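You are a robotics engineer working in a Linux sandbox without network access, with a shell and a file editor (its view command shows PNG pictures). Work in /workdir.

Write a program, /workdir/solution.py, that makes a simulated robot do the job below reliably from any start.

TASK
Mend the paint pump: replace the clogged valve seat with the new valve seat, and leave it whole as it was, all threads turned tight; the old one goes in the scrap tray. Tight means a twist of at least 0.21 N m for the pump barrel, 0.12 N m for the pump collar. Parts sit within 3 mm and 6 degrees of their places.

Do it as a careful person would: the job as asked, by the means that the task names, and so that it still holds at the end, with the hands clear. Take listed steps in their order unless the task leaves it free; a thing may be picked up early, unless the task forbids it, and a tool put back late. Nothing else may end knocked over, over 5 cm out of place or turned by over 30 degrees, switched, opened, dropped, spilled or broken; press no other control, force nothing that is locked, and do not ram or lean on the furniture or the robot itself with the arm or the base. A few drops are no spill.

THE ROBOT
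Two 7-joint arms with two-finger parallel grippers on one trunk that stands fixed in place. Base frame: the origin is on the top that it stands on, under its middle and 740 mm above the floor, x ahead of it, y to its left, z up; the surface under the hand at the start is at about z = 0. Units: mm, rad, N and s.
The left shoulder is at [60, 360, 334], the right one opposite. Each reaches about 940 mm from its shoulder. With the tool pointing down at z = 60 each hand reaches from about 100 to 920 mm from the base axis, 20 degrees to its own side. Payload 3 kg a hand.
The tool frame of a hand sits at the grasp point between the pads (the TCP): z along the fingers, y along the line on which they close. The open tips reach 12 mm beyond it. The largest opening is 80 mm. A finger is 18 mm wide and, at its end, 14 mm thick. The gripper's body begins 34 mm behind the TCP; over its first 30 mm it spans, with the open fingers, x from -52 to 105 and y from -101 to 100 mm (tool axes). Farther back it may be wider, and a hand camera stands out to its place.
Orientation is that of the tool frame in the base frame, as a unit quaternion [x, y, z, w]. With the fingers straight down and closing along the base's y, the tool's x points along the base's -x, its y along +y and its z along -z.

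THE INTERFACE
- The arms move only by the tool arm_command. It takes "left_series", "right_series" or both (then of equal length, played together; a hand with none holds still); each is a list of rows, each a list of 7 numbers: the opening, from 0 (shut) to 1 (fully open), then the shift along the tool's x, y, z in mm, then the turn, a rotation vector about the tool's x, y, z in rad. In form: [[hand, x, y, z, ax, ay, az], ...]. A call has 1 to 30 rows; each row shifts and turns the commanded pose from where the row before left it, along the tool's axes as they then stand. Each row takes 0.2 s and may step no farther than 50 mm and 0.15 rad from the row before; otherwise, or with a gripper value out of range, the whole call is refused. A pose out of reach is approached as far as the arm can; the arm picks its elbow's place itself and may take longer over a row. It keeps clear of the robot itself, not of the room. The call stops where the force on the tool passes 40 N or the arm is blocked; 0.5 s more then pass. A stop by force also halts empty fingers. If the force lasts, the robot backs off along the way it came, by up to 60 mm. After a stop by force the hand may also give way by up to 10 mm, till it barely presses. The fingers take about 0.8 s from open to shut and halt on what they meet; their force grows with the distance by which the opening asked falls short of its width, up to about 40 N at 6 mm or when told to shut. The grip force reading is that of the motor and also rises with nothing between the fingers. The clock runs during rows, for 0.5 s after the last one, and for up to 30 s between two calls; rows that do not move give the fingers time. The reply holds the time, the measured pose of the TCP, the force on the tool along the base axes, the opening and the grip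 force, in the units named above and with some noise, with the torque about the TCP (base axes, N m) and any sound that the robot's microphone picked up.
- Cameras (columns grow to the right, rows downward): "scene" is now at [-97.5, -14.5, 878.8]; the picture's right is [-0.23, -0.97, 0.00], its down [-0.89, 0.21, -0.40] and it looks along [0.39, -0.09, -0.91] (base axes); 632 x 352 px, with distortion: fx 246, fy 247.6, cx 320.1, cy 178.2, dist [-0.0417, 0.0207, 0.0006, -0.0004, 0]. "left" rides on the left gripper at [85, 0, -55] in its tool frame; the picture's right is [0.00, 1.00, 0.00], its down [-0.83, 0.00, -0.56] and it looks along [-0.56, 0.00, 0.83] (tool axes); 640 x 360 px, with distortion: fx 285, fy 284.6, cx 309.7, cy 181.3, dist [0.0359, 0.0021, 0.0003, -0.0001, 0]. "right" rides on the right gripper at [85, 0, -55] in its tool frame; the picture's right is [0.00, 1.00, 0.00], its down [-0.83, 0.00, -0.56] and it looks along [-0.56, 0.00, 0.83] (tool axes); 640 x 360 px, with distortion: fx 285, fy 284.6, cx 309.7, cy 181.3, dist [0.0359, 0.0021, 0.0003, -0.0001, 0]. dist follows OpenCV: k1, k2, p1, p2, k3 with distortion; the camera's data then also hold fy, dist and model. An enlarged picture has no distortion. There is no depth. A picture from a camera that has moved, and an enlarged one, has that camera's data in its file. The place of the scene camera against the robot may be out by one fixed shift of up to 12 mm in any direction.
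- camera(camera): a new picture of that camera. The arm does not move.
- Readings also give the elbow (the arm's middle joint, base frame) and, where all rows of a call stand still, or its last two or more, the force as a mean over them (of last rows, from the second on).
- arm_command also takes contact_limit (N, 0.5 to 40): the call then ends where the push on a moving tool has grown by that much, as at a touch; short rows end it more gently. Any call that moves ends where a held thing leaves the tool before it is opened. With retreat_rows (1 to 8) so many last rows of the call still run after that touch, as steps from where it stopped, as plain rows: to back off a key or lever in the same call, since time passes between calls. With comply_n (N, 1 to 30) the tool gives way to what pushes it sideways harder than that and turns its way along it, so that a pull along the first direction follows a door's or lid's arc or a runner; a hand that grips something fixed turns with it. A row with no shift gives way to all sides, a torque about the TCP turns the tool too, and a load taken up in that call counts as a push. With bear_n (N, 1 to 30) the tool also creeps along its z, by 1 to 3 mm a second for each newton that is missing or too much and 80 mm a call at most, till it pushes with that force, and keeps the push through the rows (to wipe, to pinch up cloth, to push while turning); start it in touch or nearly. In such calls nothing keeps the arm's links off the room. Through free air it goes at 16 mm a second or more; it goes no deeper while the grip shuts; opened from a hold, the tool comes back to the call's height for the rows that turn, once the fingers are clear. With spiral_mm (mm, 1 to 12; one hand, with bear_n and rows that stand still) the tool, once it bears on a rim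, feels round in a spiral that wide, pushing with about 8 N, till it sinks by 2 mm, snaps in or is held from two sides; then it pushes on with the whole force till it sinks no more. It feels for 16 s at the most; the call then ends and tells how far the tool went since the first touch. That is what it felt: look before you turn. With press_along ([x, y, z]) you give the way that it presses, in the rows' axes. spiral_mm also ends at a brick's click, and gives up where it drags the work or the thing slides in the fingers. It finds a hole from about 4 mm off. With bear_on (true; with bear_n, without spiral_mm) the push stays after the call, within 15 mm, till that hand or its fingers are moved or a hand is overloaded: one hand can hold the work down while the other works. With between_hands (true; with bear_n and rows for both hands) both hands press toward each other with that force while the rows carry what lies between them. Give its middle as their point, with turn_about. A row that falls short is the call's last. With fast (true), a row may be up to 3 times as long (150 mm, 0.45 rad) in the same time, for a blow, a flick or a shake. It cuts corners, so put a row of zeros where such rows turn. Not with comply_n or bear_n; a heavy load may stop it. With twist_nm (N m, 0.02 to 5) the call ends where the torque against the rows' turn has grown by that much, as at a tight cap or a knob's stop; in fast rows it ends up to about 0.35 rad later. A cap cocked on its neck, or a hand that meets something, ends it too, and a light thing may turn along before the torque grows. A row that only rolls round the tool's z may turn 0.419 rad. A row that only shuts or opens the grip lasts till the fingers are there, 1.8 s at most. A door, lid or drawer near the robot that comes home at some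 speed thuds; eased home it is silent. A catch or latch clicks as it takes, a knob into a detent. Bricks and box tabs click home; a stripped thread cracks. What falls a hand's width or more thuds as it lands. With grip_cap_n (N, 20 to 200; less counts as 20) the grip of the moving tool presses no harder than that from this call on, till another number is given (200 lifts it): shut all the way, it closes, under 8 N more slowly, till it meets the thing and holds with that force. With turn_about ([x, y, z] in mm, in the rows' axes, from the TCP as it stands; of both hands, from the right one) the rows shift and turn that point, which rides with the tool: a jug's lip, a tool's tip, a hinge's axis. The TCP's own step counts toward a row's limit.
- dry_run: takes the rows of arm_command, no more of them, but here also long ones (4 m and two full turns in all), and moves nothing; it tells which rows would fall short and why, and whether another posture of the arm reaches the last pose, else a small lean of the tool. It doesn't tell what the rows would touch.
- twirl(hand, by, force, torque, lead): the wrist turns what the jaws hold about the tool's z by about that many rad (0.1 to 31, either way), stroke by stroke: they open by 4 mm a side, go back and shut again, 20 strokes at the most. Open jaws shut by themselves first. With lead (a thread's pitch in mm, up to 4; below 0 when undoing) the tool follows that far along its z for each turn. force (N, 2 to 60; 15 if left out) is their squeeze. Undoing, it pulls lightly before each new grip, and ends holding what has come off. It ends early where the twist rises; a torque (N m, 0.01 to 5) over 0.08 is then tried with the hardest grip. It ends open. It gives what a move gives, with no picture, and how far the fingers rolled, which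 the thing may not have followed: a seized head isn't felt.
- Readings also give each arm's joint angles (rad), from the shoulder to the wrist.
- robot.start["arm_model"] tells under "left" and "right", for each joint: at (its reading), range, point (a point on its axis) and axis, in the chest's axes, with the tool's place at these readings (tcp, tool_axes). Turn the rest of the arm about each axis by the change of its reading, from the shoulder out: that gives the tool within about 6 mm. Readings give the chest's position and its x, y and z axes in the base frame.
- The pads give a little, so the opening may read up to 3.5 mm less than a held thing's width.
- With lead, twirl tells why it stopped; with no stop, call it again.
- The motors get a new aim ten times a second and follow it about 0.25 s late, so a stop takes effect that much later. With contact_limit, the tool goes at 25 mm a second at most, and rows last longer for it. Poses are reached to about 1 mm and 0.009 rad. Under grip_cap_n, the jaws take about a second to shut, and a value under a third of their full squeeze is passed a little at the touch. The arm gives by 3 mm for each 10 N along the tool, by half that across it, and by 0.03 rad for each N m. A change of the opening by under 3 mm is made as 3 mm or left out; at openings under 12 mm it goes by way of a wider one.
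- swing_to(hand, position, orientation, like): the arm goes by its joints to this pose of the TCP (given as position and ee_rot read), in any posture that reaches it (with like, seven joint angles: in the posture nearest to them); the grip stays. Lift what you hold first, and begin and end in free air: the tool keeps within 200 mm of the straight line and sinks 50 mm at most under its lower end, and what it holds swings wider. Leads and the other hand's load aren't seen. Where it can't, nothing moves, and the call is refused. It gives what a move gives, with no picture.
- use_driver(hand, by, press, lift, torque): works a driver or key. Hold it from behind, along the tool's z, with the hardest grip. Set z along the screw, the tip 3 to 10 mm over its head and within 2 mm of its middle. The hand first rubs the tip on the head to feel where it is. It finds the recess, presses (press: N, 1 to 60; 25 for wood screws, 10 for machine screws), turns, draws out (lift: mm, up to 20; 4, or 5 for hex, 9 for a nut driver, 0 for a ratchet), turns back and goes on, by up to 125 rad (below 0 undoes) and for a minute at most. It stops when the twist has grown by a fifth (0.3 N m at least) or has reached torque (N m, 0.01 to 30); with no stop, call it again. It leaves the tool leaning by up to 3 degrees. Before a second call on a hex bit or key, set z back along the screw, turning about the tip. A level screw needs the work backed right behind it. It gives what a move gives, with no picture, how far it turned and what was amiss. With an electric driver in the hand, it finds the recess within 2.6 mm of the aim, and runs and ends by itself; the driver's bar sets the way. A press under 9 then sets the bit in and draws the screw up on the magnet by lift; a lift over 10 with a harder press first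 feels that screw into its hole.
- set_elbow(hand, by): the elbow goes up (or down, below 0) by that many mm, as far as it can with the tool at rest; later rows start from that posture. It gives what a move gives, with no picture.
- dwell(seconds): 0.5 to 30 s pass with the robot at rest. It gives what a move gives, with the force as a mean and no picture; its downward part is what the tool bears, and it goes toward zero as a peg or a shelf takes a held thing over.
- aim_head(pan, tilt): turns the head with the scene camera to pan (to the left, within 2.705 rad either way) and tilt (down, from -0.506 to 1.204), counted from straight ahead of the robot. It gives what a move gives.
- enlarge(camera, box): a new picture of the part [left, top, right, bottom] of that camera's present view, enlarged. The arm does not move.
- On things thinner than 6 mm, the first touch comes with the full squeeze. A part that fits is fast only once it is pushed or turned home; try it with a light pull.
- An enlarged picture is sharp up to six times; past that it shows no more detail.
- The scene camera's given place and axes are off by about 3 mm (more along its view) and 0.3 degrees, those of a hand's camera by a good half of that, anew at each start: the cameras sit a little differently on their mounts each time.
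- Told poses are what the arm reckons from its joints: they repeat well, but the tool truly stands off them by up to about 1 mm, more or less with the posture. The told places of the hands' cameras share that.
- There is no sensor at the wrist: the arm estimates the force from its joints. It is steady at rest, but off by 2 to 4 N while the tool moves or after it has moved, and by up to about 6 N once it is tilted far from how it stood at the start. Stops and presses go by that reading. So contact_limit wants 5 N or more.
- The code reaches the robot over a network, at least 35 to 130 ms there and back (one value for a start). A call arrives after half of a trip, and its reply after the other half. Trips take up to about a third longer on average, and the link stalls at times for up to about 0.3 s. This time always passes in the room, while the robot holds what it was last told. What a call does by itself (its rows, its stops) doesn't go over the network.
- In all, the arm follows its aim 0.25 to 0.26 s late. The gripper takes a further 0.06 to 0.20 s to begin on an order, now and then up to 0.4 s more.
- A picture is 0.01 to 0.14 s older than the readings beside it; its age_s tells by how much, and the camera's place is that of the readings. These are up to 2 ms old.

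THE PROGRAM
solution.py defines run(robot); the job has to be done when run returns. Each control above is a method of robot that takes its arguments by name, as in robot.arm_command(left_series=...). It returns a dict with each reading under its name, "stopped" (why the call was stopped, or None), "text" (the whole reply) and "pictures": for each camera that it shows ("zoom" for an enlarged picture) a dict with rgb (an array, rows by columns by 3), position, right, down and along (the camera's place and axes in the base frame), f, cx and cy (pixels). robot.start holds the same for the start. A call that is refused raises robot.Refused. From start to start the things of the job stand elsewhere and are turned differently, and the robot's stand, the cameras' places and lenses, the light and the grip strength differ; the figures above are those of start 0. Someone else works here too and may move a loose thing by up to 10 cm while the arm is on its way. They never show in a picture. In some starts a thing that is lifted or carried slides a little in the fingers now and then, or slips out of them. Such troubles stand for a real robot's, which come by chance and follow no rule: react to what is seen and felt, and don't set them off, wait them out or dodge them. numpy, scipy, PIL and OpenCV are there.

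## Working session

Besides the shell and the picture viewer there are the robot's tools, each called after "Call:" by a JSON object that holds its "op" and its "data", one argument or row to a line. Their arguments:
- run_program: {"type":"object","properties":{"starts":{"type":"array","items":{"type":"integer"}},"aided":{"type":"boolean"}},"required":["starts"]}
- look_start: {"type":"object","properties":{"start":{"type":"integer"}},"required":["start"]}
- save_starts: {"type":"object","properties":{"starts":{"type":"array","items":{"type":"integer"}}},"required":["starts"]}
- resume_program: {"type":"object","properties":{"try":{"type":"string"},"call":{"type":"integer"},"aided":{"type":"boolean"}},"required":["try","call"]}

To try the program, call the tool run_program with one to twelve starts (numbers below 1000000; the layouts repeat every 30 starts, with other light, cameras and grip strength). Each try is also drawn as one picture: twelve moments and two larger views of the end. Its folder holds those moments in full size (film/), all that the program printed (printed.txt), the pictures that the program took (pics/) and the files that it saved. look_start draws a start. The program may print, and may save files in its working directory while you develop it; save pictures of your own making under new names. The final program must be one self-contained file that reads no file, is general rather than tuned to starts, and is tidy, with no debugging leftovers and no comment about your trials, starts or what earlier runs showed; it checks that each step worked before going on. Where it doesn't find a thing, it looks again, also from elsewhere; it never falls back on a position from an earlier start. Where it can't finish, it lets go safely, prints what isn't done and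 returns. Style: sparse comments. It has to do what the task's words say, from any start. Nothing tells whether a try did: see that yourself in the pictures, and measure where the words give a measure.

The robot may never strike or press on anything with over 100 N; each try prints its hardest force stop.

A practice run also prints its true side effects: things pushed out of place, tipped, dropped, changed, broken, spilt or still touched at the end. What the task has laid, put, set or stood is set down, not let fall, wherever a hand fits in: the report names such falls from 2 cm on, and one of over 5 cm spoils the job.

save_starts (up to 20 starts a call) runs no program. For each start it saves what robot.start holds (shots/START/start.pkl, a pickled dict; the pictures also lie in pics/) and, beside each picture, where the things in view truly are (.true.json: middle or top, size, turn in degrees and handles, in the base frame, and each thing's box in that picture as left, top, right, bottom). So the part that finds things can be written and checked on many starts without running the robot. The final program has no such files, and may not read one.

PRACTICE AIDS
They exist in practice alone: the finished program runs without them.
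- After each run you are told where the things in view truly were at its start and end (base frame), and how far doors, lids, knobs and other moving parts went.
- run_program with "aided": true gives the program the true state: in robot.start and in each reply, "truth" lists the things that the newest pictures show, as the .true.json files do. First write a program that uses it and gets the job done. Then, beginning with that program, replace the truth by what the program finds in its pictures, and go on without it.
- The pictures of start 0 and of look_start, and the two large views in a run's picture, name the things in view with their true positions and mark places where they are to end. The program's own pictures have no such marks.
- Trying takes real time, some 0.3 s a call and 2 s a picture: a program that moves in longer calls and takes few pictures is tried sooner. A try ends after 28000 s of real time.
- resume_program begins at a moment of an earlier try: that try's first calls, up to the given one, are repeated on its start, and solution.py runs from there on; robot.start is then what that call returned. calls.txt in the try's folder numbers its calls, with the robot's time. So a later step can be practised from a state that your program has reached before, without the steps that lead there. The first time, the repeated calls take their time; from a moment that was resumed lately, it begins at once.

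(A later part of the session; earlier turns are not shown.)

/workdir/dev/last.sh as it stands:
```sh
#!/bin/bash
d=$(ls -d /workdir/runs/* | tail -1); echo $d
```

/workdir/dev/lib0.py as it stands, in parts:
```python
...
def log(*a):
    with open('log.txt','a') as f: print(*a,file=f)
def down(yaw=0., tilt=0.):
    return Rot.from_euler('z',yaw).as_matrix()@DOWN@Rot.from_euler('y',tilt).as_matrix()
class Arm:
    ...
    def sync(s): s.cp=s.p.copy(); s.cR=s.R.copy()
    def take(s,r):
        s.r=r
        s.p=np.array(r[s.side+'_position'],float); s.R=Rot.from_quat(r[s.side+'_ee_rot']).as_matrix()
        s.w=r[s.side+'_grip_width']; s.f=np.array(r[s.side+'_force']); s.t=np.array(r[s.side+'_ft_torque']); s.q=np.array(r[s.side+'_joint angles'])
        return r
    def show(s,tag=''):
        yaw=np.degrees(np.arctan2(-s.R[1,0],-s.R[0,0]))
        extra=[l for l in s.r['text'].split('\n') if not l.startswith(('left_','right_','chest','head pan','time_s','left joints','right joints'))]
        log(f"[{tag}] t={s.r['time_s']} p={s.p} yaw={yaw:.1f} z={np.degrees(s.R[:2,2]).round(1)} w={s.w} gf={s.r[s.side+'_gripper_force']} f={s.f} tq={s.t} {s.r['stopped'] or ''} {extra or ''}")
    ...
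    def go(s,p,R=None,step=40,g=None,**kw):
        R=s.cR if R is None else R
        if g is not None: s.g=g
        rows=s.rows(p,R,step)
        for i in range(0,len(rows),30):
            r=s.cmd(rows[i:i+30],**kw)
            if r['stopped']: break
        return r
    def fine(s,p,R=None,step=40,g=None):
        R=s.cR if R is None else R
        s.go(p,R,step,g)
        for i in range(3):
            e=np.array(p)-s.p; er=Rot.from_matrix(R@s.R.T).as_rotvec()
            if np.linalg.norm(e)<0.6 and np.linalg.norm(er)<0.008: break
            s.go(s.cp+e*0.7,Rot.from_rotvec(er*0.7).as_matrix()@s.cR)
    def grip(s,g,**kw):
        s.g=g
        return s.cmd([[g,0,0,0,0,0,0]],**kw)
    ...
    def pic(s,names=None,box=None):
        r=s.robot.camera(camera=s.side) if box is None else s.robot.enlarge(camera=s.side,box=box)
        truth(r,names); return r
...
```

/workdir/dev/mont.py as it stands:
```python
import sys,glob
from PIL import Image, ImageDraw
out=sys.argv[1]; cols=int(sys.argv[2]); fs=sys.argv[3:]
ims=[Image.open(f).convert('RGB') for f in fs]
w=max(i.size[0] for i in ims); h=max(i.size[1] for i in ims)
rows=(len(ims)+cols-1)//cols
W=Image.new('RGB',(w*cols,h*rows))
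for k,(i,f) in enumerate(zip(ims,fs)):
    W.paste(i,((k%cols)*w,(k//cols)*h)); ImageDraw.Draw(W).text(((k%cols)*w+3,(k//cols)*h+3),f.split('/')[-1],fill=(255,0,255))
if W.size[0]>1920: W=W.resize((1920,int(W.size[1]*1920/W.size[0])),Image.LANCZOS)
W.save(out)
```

```bash
cd /workdir; d=$(dev/last.sh); cut -c1-300 $d/log.txt | grep -v -E "^(left|right|chest)"
```

```text
[1] t=269.8 p=[350.3 100.5 309.8] yaw=-179.5 z=[-0.1 -0. ] w=37.5 gf=40.1 f=[0.  1.7 0.4] tq=[-0.11 -0.09 -0.08]  
[-0.44  0.13  1.48  2.11 -0.15  1.03 -2.03]
    T poppet cage centre=[350.0, 100.0, 165.0] size=[25.0, 25.0, 35.0] yaw=-90.0 tilt=0 foot_top_z=[147.0, 182.0]
    T pump barrel centre=[350.0, 101.0, 282.0] size=[39.0, 39.0, 92.0] yaw=-46.0 tilt=0 foot_top_z=[236.0, 328.0]
[2] t=272.9 p=[350.7 100.3 309.8] yaw=90.3 z=[-0.2 -0.2] w=37.5 gf=39.8 f=[-0.1  0.2 -0.2] tq=[-0.06  0.02  0.15]  
[-0.24  0.05  1.26  2.11 -0.05  1.02 -0.53]
    T poppet cage centre=[350.0, 100.0, 165.0] size=[25.0, 25.0, 35.0] yaw=-90.0 tilt=0 foot_top_z=[147.0, 182.0]
    T pump barrel centre=[351.0, 100.0, 282.0] size=[39.0, 39.0, 92.0] yaw=-136.0 tilt=0 foot_top_z=[236.0, 328.0]
[3] t=275.7 p=[ 300.6 -259.1  310.5] yaw=90.2 z=[-0.2  0.2] w=37.5 gf=39.8 f=[-0.5  1.7 -1. ] tq=[-0.17  0.03 -0.1 ]  
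[-0.01 -1.03  0.38  2.9   0.34  1.26 -1.49]
    T pump barrel centre=[301.0, -259.0, 283.0] size=[39.0, 39.0, 92.0] yaw=-136.0 tilt=0 foot_top_z=[237.0, 329.0]
```

```bash
cd /workdir/dev; cat > e7.py <<'EOF'
def run(robot):
    a=Arm(robot,'right'); a.g=0
    Y=down(np.pi/2)
    def put(xy,z0,z1,name,g):
        a.go([*xy,a.cp[2]]); a.show('carry'); a.go([*xy,z0])
        a.go([*xy,z1],step=3,contact_limit=6); a.show('set '+name)
        a.grip(g); a.go([*xy,z0+30]); a.pic([name],[230,130,390,300])
    a.go([350,100,310],down(np.pi)); a.go([350,100,310],Y)
    put([480,-270],90,60,'barrel',0.75)
    a.go([480,-270,300]); a.go([350,-20,300],Y); a.go([350,-10,170],down(np.pi/2,-0.8)); a.pic(['spring','cage','seat','poppet'],[230,130,390,300])
    a.go([350,0,260],Y); a.go([350,100,240],Y,g=0.5)
    a.fine([350,100,194],Y,g=0.5); a.grip(0,grip_cap_n=20); a.show('spring'); a.pic(['spring'],[200,180,420,360])
    a.go([350,100,230],step=8); a.show('up'); a.pic(['spring','cage','seat','poppet'],[200,100,420,360])
    a.go([350,100,240])
    put([330,-200],35,10,'spring',0.5)
    a.go([330,-200,240]); a.go([350,100,240]); a.go([350,100,205]); a.pic(['cage'],[230,130,390,300])
    a.fine([350,100,166],Y,g=0.55); a.grip(0); a.show('cage')
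    a.go([350,100,210],step=8); a.show('up'); a.pic(['spring','cage','seat','poppet'],[200,100,420,360])
    put([330,-270],35,10,'cage',0.55)
    a.go([330,-270,240]); a.go([350,-10,240]);a.go([350,-10,150],down(np.pi/2,-0.8)); a.pic(['seat','poppet'],[230,130,390,300])
    a.go([350,0,240],Y);a.go([350,100,240]); a.go([350,100,200]); a.pic(['poppet','seat'],[230,130,390,300]); log(a.q)
EOF
cat lib0.py e7.py > ../solution.py
```

```text
(no output)
```

Call:
{"op": "resume_program", "data": {
  "try": "008_start0",
  "call": 109,
  "aided": true
}}

```text
start 0: the program ran to its end; ended at 343 s after 51 calls; force stops 0; side effects: none; picture: runs/011_start0/film.png
truly, at the start (base frame, mm): valve seat middle [371.0, -109.0, 10.0], turned 58.0 degrees; pump barrel middle [350.0, 100.0, 178.0], turned -90.0 degrees; pump collar middle [350.0, 100.0, 222.0], turned -90.0 degrees; pump head middle [350.0, 79.0, 270.0], turned -90.0 degrees; pump scrap top [188.0, -114.0, 4.0], turned -144.0 degrees; leaflet middle [615.0, 11.0, 133.0], turned -88.0 degrees; paint tub middle [350.0, 100.0, 72.0], turned -90.0 degrees
truly, at the end (base frame, mm): valve seat middle [371.0, -109.0, 10.0], turned 58.0 degrees; steel poppet middle [350.0, 100.0, 159.0], turned -90.0 degrees; poppet cage middle [330.0, -270.0, 18.0], turned -90.0 degrees; spring middle [330.0, -200.0, 15.0], turned -90.0 degrees; pump plunger middle [420.0, -149.0, 32.0], turned -90.0 degrees; pump barrel middle [481.0, -270.0, 46.0], turned -136.0 degrees; pump collar middle [422.0, -240.0, 8.0], turned -151.0 degrees; pump head middle [420.0, -350.0, 14.0], turned -90.0 degrees; clogged valve seat middle [350.0, 100.0, 146.0], turned -90.0 degrees; paint tub middle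 [350.0, 100.0, 72.0], turned -90.0 degrees; leaflet middle [615.0, 11.0, 133.0], turned -88.0 degrees
```

```bash
cd /workdir; d=$(dev/last.sh); cut -c1-200 $d/log.txt | grep -v -E "^(left|right|chest)"; python3 dev/mont.py pics/m.png 3 $(ls $d/pics/*.png | tail -n +2); tail -2 $d/calls.txt
```

```text
[carry] t=276.2 p=[ 481.5 -268.2  309.4] yaw=90.2 z=[-0.2 -0. ] w=37.5 gf=40.0 f=[ 0.6  0.9 -0.5] tq=[-0.08  0.22 -0.16]  
[set barrel] t=281.0 p=[ 480.3 -269.8   73.9] yaw=90.1 z=[-0.2 -0. ] w=37.5 gf=40.4 f=[-0.8  0.4  0.4] tq=[-0.06 -0.01  0.05] stopped in row 8 (right hand): the force on the tool changed by as much as
    T pump barrel centre=[481.0, -270.0, 46.0] size=[39.0, 39.0, 92.0] yaw=-136.0 tilt=0 foot_top_z=[0.0, 92.0]
    T valve seat centre=[371.0, -109.0, 10.0] size=[25.0, 25.0, 20.0] yaw=58.0 tilt=0 foot_top_z=[0.0, 20.0]
    T poppet cage centre=[350.0, 100.0, 165.0] size=[25.0, 25.0, 35.0] yaw=-90.0 tilt=0 foot_top_z=[147.0, 182.0]
    T spring centre=[350.0, 100.0, 189.0] size=[21.0, 20.0, 30.0] yaw=-90.0 tilt=0 foot_top_z=[174.0, 204.0]
    T clogged valve seat centre=[350.0, 100.0, 146.0] size=[25.0, 25.0, 20.0] yaw=-90.0 tilt=0 foot_top_z=[136.0, 156.0]
[spring] t=297.0 p=[350.2 100.1 194.2] yaw=90.2 z=[ 0. -0.] w=19.8 gf=17.8 f=[-0.4  1.2 -0.7] tq=[-0.19  0.09 -0.05]  
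    T spring centre=[350.0, 100.0, 189.0] size=[21.0, 20.0, 30.0] yaw=-90.0 tilt=0 foot_top_z=[174.0, 204.0]
[up] t=298.8 p=[349.8  99.9 229.7] yaw=90.2 z=[-0.1  0.1] w=19.8 gf=17.4 f=[-0.2  0.7 -0.8] tq=[-0.14  0.03 -0.12]  
    T valve seat centre=[371.0, -109.0, 10.0] size=[25.0, 25.0, 20.0] yaw=58.0 tilt=0 foot_top_z=[0.0, 20.0]
    T poppet cage centre=[350.0, 100.0, 164.0] size=[25.0, 25.0, 35.0] yaw=-90.0 tilt=0 foot_top_z=[147.0, 182.0]
    T spring centre=[350.0, 100.0, 224.0] size=[21.0, 20.0, 30.0] yaw=-90.0 tilt=0 foot_top_z=[209.0, 239.0]
    T clogged valve seat centre=[350.0, 100.0, 146.0] size=[25.0, 25.0, 20.0] yaw=-90.0 tilt=0 foot_top_z=[136.0, 156.0]
[carry] t=301.9 p=[ 329.8 -199.1  240.5] yaw=90.0 z=[0.1 0.2] w=19.8 gf=17.8 f=[0.1 1.3 0.2] tq=[-0.13  0.11 -0.02]  
[set spring] t=306.5 p=[ 330.4 -199.7   20.6] yaw=90.2 z=[ 0. -0.] w=19.8 gf=17.5 f=[ 1.  -0.1  0.8] tq=[ 0.    0.25 -0.04] stopped in row 7 (right hand): the force on the tool changed by as much as w
    T spring centre=[330.0, -200.0, 15.0] size=[21.0, 20.0, 30.0] yaw=-90.0 tilt=0 foot_top_z=[0.0, 30.0]
    T poppet cage centre=[350.0, 100.0, 164.0] size=[25.0, 25.0, 35.0] yaw=-90.0 tilt=0 foot_top_z=[147.0, 182.0]
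[cage] t=320.4 p=[350.4 100.  165.9] yaw=90.0 z=[-0.1  0.1] w=25.1 gf=19.2 f=[-0.5  1.   0.6] tq=[-0.1   0.14 -0.15]  
[up] t=322.2 p=[350.6 101.1 210. ] yaw=90.0 z=[-0.1  0.1] w=25.1 gf=19.5 f=[ 0.1  0.8 -0.3] tq=[-0.25  0.07 -0.21]  
    T valve seat centre=[371.0, -109.0, 10.0] size=[25.0, 25.0, 20.0] yaw=58.0 tilt=0 foot_top_z=[0.0, 20.0]
    T steel poppet centre=[350.0, 100.0, 159.0] size=[16.0, 16.0, 18.0] yaw=-90.0 tilt=0 foot_top_z=[150.0, 168.0]
    T poppet cage centre=[351.0, 101.0, 208.0] size=[25.0, 25.0, 35.0] yaw=-90.0 tilt=0 foot_top_z=[191.0, 226.0]
    T clogged valve seat centre=[350.0, 100.0, 146.0] size=[25.0, 25.0, 20.0] yaw=-90.0 tilt=0 foot_top_z=[136.0, 156.0]
[carry] t=325.6 p=[ 330.4 -269.3  210.1] yaw=89.8 z=[0. 0.] w=25.1 gf=19.6 f=[-0.2  1.7  0. ] tq=[-0.13  0.07 -0.1 ]  
[set cage] t=330.0 p=[ 330.2 -269.9   19.4] yaw=89.8 z=[0. 0.] w=25.1 gf=19.6 f=[-0.2  0.9  1.3] tq=[-0.24  0.12  0.06] stopped in row 8 (right hand): the force on the tool changed by as much as was a
    T poppet cage centre=[330.0, -270.0, 18.0] size=[25.0, 25.0, 35.0] yaw=-90.0 tilt=0 foot_top_z=[0.0, 35.0]
    T valve seat centre=[371.0, -109.0, 10.0] size=[25.0, 25.0, 20.0] yaw=58.0 tilt=0 foot_top_z=[0.0, 20.0]
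    T steel poppet centre=[350.0, 100.0, 159.0] size=[16.0, 16.0, 18.0] yaw=-90.0 tilt=0 foot_top_z=[150.0, 168.0]
    T clogged valve seat centre=[350.0, 100.0, 146.0] size=[25.0, 25.0, 20.0] yaw=-90.0 tilt=0 foot_top_z=[136.0, 156.0]
    T valve seat centre=[371.0, -109.0, 10.0] size=[25.0, 25.0, 20.0] yaw=58.0 tilt=0 foot_top_z=[0.0, 20.0]
    T steel poppet centre=[350.0, 100.0, 159.0] size=[16.0, 16.0, 18.0] yaw=-90.0 tilt=0 foot_top_z=[150.0, 168.0]
    T clogged valve seat centre=[350.0, 100.0, 146.0] size=[25.0, 25.0, 20.0] yaw=-90.0 tilt=0 foot_top_z=[136.0, 156.0]
[-0.81 -0.89  1.68  2.15  1.01  1.14 -1.22]
159 342.5 s arm_command
160 342.6 s enlarge
```

View /workdir/pics/m.png

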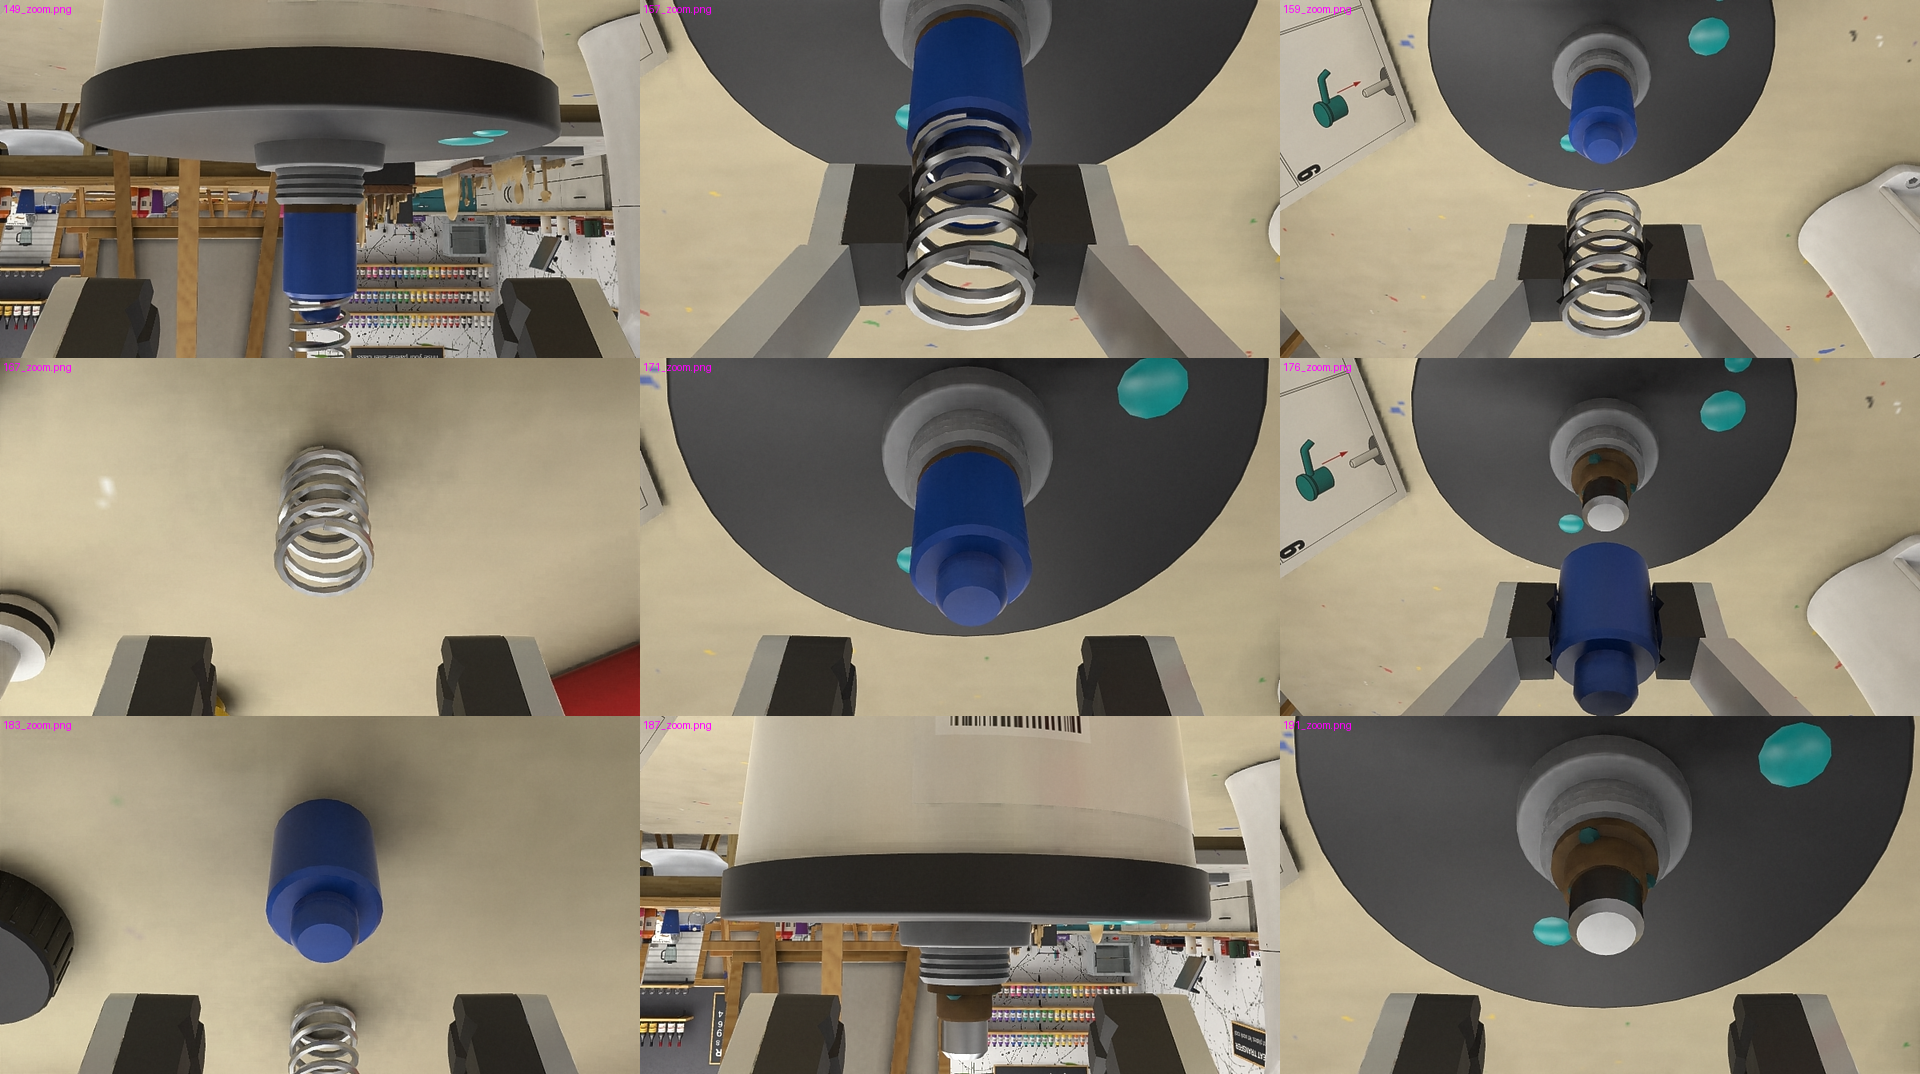

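```bash
cd /workdir
cat > dev/kin.py <<'EOF'
import numpy as np, pickle
from scipy.spatial.transform import Rotation as Rot
np.set_printoptions(precision=2, suppress=True, linewidth=200)
DOWN = np.array([[-1.,0,0],[0,1,0],[0,0,-1]])
def down(yaw=0., tilt=0.):
    return Rot.from_euler('z',yaw).as_matrix()@DOWN@Rot.from_euler('y',tilt).as_matrix()
def rotm(a,t):
    K=np.array([[0,-a[2],a[1]],[a[2],0,-a[0]],[-a[1],a[0],0]])
    return np.eye(3)+np.sin(t)*K+(1-np.cos(t))*K@K
class Kin:
    def __init__(s,start,side):
        m=start['arm_model'][side]; c=np.array(start['chest position'])
        s.at=np.array(m['at']); s.rng=np.array(m['range']); s.pt=np.array(m['point'])+c; s.ax=np.array(m['axis']); s.ax/=np.linalg.norm(s.ax,axis=1)[:,None]
        s.tcp=np.array(m['tcp'])+c; s.R0=np.array(m['tool_axes']).T
    def fk(s,q):
        R=np.eye(3); t=np.zeros(3); P=[];A=[]
        for i in range(7):
            P.append(R@s.pt[i]+t); A.append(R@s.ax[i])
            Ri=rotm(s.ax[i],q[i]-s.at[i]); t=t+R@(s.pt[i]-Ri@s.pt[i]); R=R@Ri
        return R@s.tcp+t,R@s.R0,np.array(P),np.array(A)
    def ik(s,p,R,q):
        q=np.array(q,float); free=[0,1,3,4,5,6]
        for it in range(40):
            t,Q,P,A=s.fk(q)
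            e=np.r_[(p-t)/300,Rot.from_matrix(R@Q.T).as_rotvec()]
            if np.linalg.norm(e)<1e-4: return q
            J=np.vstack([np.cross(A,t-P).T/300,A.T])[:,free]
            d=J.T@np.linalg.solve(J@J.T+1e-4*np.eye(6),e)
            q[free]+=d*min(1,0.5/np.abs(d).max())
if __name__=='__main__':
    st=pickle.load(open('/workdir/shots/0/start.pkl','rb')); k=Kin(st,'right')
    print(k.fk([-0.81,-0.89,1.68,2.15,1.01,1.14,-1.22])[:2])
    for z in (15,160,300):
      for r in (200,220,240,260,280,300,320,350,450,550,650,750):
        out=[]
        for tilt in (0,0.3):
            q=k.ik(np.array([60+r,-360,z]),down(0,tilt),[0,0,0,2.2,0,1,0]); out.append(q)
        print(z,r,*out)
EOF
python3 dev/kin.py
```

```text
(array([351.79,  97.69, 199.29]), array([[-0., -1.,  0.],
       [-1.,  0., -0.],
       [ 0., -0., -1.]]))
15 200 [ 0.    0.31  0.    3.2   0.   -0.37  0.  ] [ 0.    0.18  0.    3.07  0.    0.19 -0.  ]
15 220 [ 0.    0.29  0.    3.16  0.   -0.31  0.  ] [0.   0.2  0.   3.02 0.   0.23 0.  ]
15 240 [ 0.    0.28  0.    3.11  0.   -0.25  0.  ] [0.   0.21 0.   2.96 0.   0.27 0.  ]
15 260 [ 0.    0.28  0.    3.06  0.   -0.2   0.  ] [0.   0.23 0.   2.91 0.   0.3  0.  ]
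15 280 [ 0.    0.29  0.    3.01  0.   -0.15  0.  ] [0.   0.25 0.   2.85 0.   0.34 0.  ]
15 300 [ 0.    0.29  0.    2.95  0.   -0.11 -0.  ] [0.   0.28 0.   2.79 0.   0.38 0.  ]
15 320 [ 0.    0.31  0.    2.9   0.   -0.06 -0.  ] [0.   0.3  0.   2.73 0.   0.41 0.  ]
15 350 [ 0.    0.33  0.    2.81  0.   -0.   -0.  ] [0.   0.34 0.   2.64 0.   0.46 0.  ]
15 450 [ 0.    0.44  0.    2.51 -0.    0.19  0.  ] [0.   0.49 0.   2.31 0.   0.64 0.  ]
15 550 [0.   0.59 0.   2.17 0.   0.37 0.  ] [0.   0.68 0.   1.94 0.   0.83 0.  ]
15 650 [0.   0.79 0.   1.77 0.   0.58 0.  ] [0.   0.92 0.   1.45 0.   1.06 0.  ]
15 750 [0.   1.08 0.   1.2  0.   0.86 0.  ] None
160 200 [ 0.   -1.    0.    3.34 -0.    0.81  0.  ] [ 0.   -0.64  0.    3.12  0.    0.96  0.  ]
160 220 [ 0.   -0.83  0.    3.28 -0.    0.7   0.  ] [ 0.   -0.55  0.    3.07  0.    0.93  0.  ]
160 240 [ 0.   -0.7   0.    3.21 -0.    0.63  0.  ] [ 0.   -0.47  0.    3.01  0.    0.9   0.  ]
160 260 [ 0.   -0.59  0.    3.15 -0.    0.58  0.  ] [ 0.   -0.39  0.    2.95  0.    0.89  0.  ]
160 280 [ 0.   -0.5   0.    3.09 -0.    0.55  0.  ] [ 0.   -0.32  0.    2.89  0.    0.88  0.  ]
160 300 [ 0.   -0.42  0.    3.03 -0.    0.53  0.  ] [ 0.   -0.26  0.    2.82  0.    0.88  0.  ]
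160 320 [ 0.   -0.35  0.    2.97 -0.    0.52  0.  ] [ 0.   -0.2   0.    2.76  0.    0.88  0.  ]
160 350 [ 0.   -0.25  0.    2.88 -0.    0.51  0.  ] [ 0.   -0.12  0.    2.67  0.    0.89  0.  ]
160 450 [ 0.    0.02  0.    2.56 -0.    0.56  0.  ] [0.   0.14 0.   2.34 0.   0.96 0.  ]
160 550 [0.   0.26 0.   2.22 0.   0.66 0.  ] [0.   0.39 0.   1.96 0.   1.09 0.  ]
160 650 [0.   0.51 0.   1.82 0.   0.82 0.  ] [0.   0.68 0.   1.48 0.   1.28 0.  ]
160 750 [0.   0.83 0.   1.27 0.   1.05 0.  ] None
300 200 [ 0.   -1.29  0.    3.06 -0.    1.37  0.  ] [ 0.   -0.96  0.    2.89  0.    1.51  0.  ]
300 220 [ 0.   -1.18  0.    3.02 -0.    1.3   0.  ] [ 0.   -0.87  0.    2.85  0.    1.46  0.  ]
300 240 [ 0.   -1.07  0.    2.98 -0.    1.23  0.  ] [ 0.   -0.78  0.    2.8   0.    1.42  0.  ]
300 260 [ 0.   -0.97  0.    2.94 -0.    1.17  0.  ] [ 0.   -0.7   0.    2.76  0.    1.39  0.  ]
300 280 [ 0.   -0.87  0.    2.9  -0.    1.12  0.  ] [ 0.   -0.63  0.    2.71  0.    1.36  0.  ]
300 300 [ 0.   -0.79  0.    2.85 -0.    1.08  0.  ] [ 0.   -0.55  0.    2.65  0.    1.34  0.  ]
300 320 [ 0.   -0.7   0.    2.8  -0.    1.05  0.  ] [ 0.   -0.48  0.    2.6   0.    1.33  0.  ]
300 350 [ 0.   -0.59  0.    2.72 -0.    1.01  0.  ] [ 0.   -0.38  0.    2.52  0.    1.31  0.  ]
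300 450 [ 0.   -0.25  0.    2.44  0.    0.96  0.  ] [ 0.   -0.08  0.    2.2   0.    1.32  0.  ]
300 550 [0.   0.04 0.   2.11 0.   1.   0.  ] [0.   0.21 0.   1.83 0.   1.4  0.  ]
300 650 [0.   0.33 0.   1.7  0.   1.11 0.  ] [0.   0.55 0.   1.32 0.   1.57 0.  ]
300 750 [0.   0.71 0.   1.1  0.   1.33 0.  ] None
```

```bash
cd /workdir; python3 dev/mont.py pics/m.png 4 $(for s in 1 2 3 4 6 7 9 10 11 13 14 16 17 18 19 12; do echo shots/$s/pics/000_scene.png; done)
```

```text
(no output)
```

View /workdir/pics/m.png

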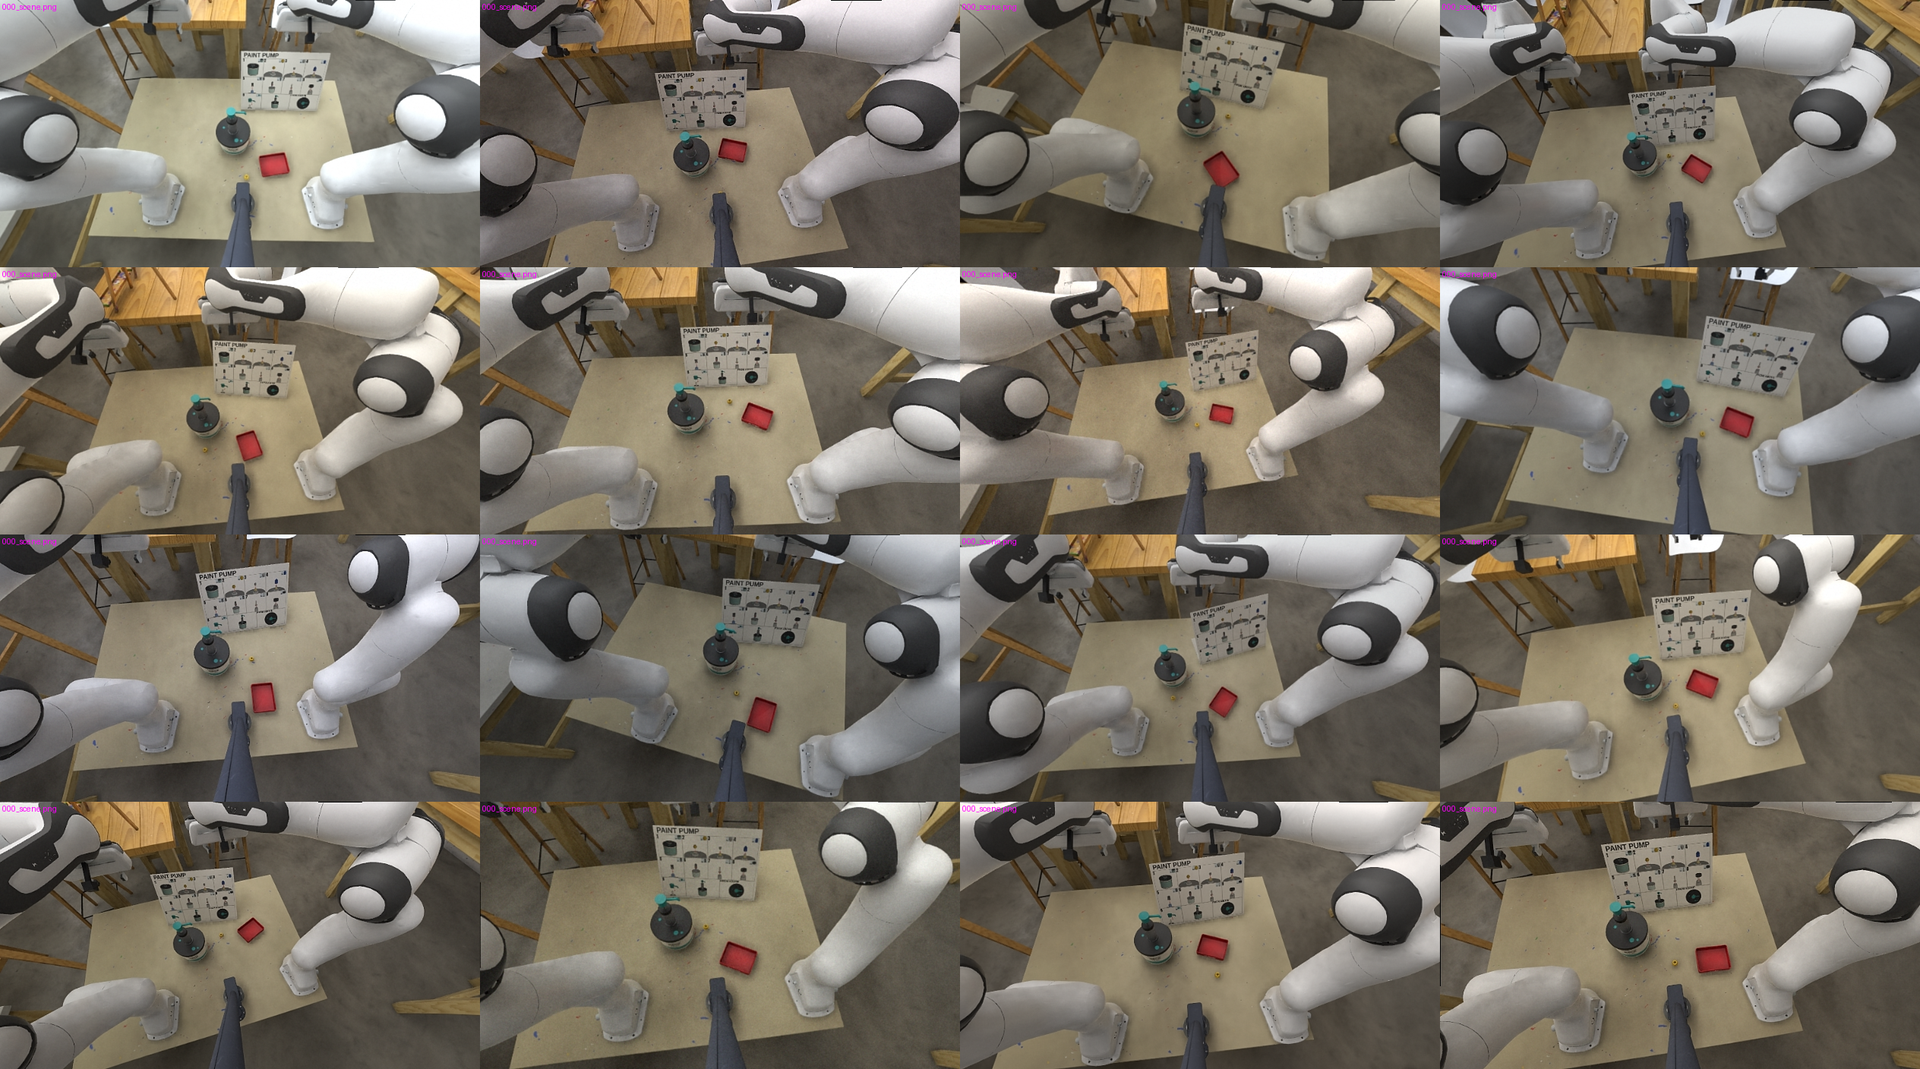

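```bash
cd /workdir/dev; cat > e8.py <<'EOF'
def run(robot):
    a=Arm(robot,'right'); l=Arm(robot,'left')
    K={s:Kin(robot.start,s) for s in ('left','right')}
    def swing(a,p,R,seed):
        q=K[a.side].ik(np.array(p,float),R,seed)
        t=a.r['time_s']
        a.take(robot.swing_to(hand=a.side,position=[float(v) for v in p],orientation=[float(v) for v in Rot.from_matrix(R).as_quat()],like=[float(v) for v in q])); a.sync(); a.cp=np.array(p,float); a.cR=R
        a.show('swing'); log('   want',q,'got',a.q)
    swing(l,[480,330,470],down(-np.pi/2,-0.97),[0,0,0,2,0,1,0]) 
    for yaw in (0,np.pi/2):
        swing(a,[480,-100,480],down(yaw),[0.5,0,0,2,0,1,0])
        r=robot.enlarge(camera='left',box=[110,60,510,285]); pickle.dump((r['pictures'],a.p,a.R),open(f'g{yaw:.0f}.pkl','wb'))
    swing(l,[150,560,400],down(0),[0,0,0,2,0,1,0])
    swing(a,[371,-109,300],down(np.pi/2),[0.5,0,0,2,0,1,0])
    swing(a,[371,-109,60],down(np.pi/2),[0.5,0,0,2,0,1,0])
    a.fine([371,-106,19],g=0.5); a.show('off by 3'); a.pic(['valve'],[230,180,390,360])
    a.grip(0); a.show('grip'); a.pic(['valve'],[230,180,390,360])
    a.go([371,-106,40]); a.show('up'); a.pic(['valve'],[230,180,390,360])
    a.go([371,-106,19],step=5); a.grip(0.5)
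    a.go([371,-106,60])
    for p,R in (([186,-194,40],down(0.9,0.3)),([116,-48,16],down(0)),([116,-48,16],down(np.pi/2)),([119,-14,16],down(np.pi)),([169,157,16],down(np.pi/2))):
        rows=a.rows(p,R,step=400,astep=3)
        log(p,robot.dry_run(right_series=[[float(v) for v in r] for r in rows])['text'])
EOF
(cat lib0.py; sed -n '/^def rotm/,/^if __name__/p' kin.py | head -n -1; cat e8.py) > ../solution.py
```

```text
(no output)
```

Call:
{"op": "run_program", "data": {
  "starts": [0],
  "aided": true
}}

```text
start 0: the program ran to its end; ended at 21 s after 22 calls; force stops 0; side effects: none; picture: runs/012_start0/film.png
truly, at the start (base frame, mm): valve seat middle [371.0, -109.0, 10.0], turned 58.0 degrees; pump barrel middle [350.0, 100.0, 178.0], turned -90.0 degrees; pump collar middle [350.0, 100.0, 222.0], turned -90.0 degrees; pump head middle [350.0, 79.0, 270.0], turned -90.0 degrees; pump scrap top [188.0, -114.0, 4.0], turned -144.0 degrees; leaflet middle [615.0, 11.0, 133.0], turned -88.0 degrees; paint tub middle [350.0, 100.0, 72.0], turned -90.0 degrees
truly, at the end (base frame, mm): valve seat middle [372.0, -109.0, 10.0], turned 58.0 degrees; pump barrel middle [350.0, 100.0, 178.0], turned -90.0 degrees; pump collar middle [350.0, 100.0, 222.0], turned -90.0 degrees; pump head middle [350.0, 79.0, 270.0], turned -90.0 degrees; pump scrap top [188.0, -114.0, 4.0], turned -144.0 degrees; scrap tray middle [188.0, -114.0, 14.0], turned -144.0 degrees; paint tub middle [350.0, 100.0, 72.0], turned -90.0 degrees; leaflet middle [615.0, 11.0, 133.0], turned -88.0 degrees
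```

```bash
cd /workdir; d=$(dev/last.sh); cut -c1-400 $d/log.txt | grep -v -E "^(left|right|chest)"; python3 dev/mont.py pics/m.png 2 $(ls $d/pics/*.png | tail -n +4)
```

```text
[swing] t=3.6 p=[480.  330.2 470.7] yaw=-89.9 z=[  0.1 -47.3] w=80.0 gf=0.1 f=[ 0.2 -0.7  0. ] tq=[ 0.11 -0.04 -0.45]  
   want [-0.34 -0.35  0.    2.23  0.9   1.65 -2.02] got [-0.33 -0.35 -0.01  2.23  0.9   1.65 -2.02]
[swing] t=4.8 p=[479.2 -99.9 480.1] yaw=-0.1 z=[ 0.1 -0.1] w=80.0 gf=0.2 f=[0.1 0.1 0. ] tq=[-0.1   0.07  0.01]  
   want [ 0.55 -0.21  0.    1.93  0.    1.43  0.55] got [ 0.53 -0.21  0.03  1.93  0.    1.43  0.55]
[swing] t=7.8 p=[ 480. -100.  480.] yaw=90.3 z=[-0.2 -0. ] w=80.0 gf=0.0 f=[-0.4  0.2 -0.4] tq=[ 0.03 -0.09 -0.12]  
   want [ 0.55 -0.21  0.    1.93  0.    1.43 -1.02] got [ 0.56 -0.21 -0.01  1.92  0.    1.43 -1.02]
[swing] t=10.1 p=[149.5 560.  400.3] yaw=0.1 z=[0.2 0.1] w=80.0 gf=0.1 f=[ 1.6 -0.6 -0.1] tq=[ 0.19  0.19 -0.06]  
   want [-1.15 -1.15  0.    2.76 -0.    1.54 -1.15] got [-1.1  -1.16 -0.03  2.76 -0.03  1.54 -1.11]
[swing] t=12.0 p=[ 370.8 -109.3  299.6] yaw=90.2 z=[-0.1 -0.1] w=80.0 gf=0.0 f=[1.  0.  0.6] tq=[-0.07  0.27 -0.08]  
   want [ 0.68 -0.41  0.    2.59 -0.    0.97 -0.89] got [ 0.68 -0.41  0.    2.59  0.    0.97 -0.9 ]
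[swing] t=13.8 p=[ 371.1 -109.    60.2] yaw=90.2 z=[ 0. -0.] w=80.0 gf=0.1 f=[-0.1 -0.2 -0.1] tq=[ 0.   -0.01 -0.01]  
   want [ 0.68  0.22  0.    2.71 -0.    0.21 -0.89] got [ 0.65  0.22  0.02  2.71 -0.02  0.22 -0.88]
[off by 3] t=14.8 p=[ 371.1 -106.2   18.5] yaw=90.2 z=[-0.1 -0.1] w=40.0 gf=0.1 f=[-0.1  0.9  0.6] tq=[-0.03 -0.13  0.11]  
    T valve seat centre=[371.0, -109.0, 10.0] size=[25.0, 25.0, 20.0] yaw=58.0 tilt=0 foot_top_z=[0.0, 20.0]
[grip] t=16.2 p=[ 371.  -106.1   18.7] yaw=90.2 z=[ 0. -0.] w=23.2 gf=40.2 f=[-0.2  0.7  0.5] tq=[ 0.   -0.13  0.12]  
    T valve seat centre=[371.0, -109.0, 10.0] size=[25.0, 25.0, 20.0] yaw=58.0 tilt=0 foot_top_z=[0.0, 20.0]
[up] t=17.1 p=[ 371.  -106.2   40.1] yaw=90.2 z=[ 0.1 -0.1] w=23.2 gf=39.7 f=[-0.3 -0.6  0. ] tq=[ 0.09  0.09 -0.12]  
    T valve seat centre=[371.0, -109.0, 31.0] size=[25.0, 25.0, 20.0] yaw=58.0 tilt=0 foot_top_z=[21.0, 41.0]
[186, -194, 40] every row is in reach
[116, -48, 16] every row is in reach
[116, -48, 16] every row is in reach
[119, -14, 16] every row is in reach
[169, 157, 16] every row is in reach
```

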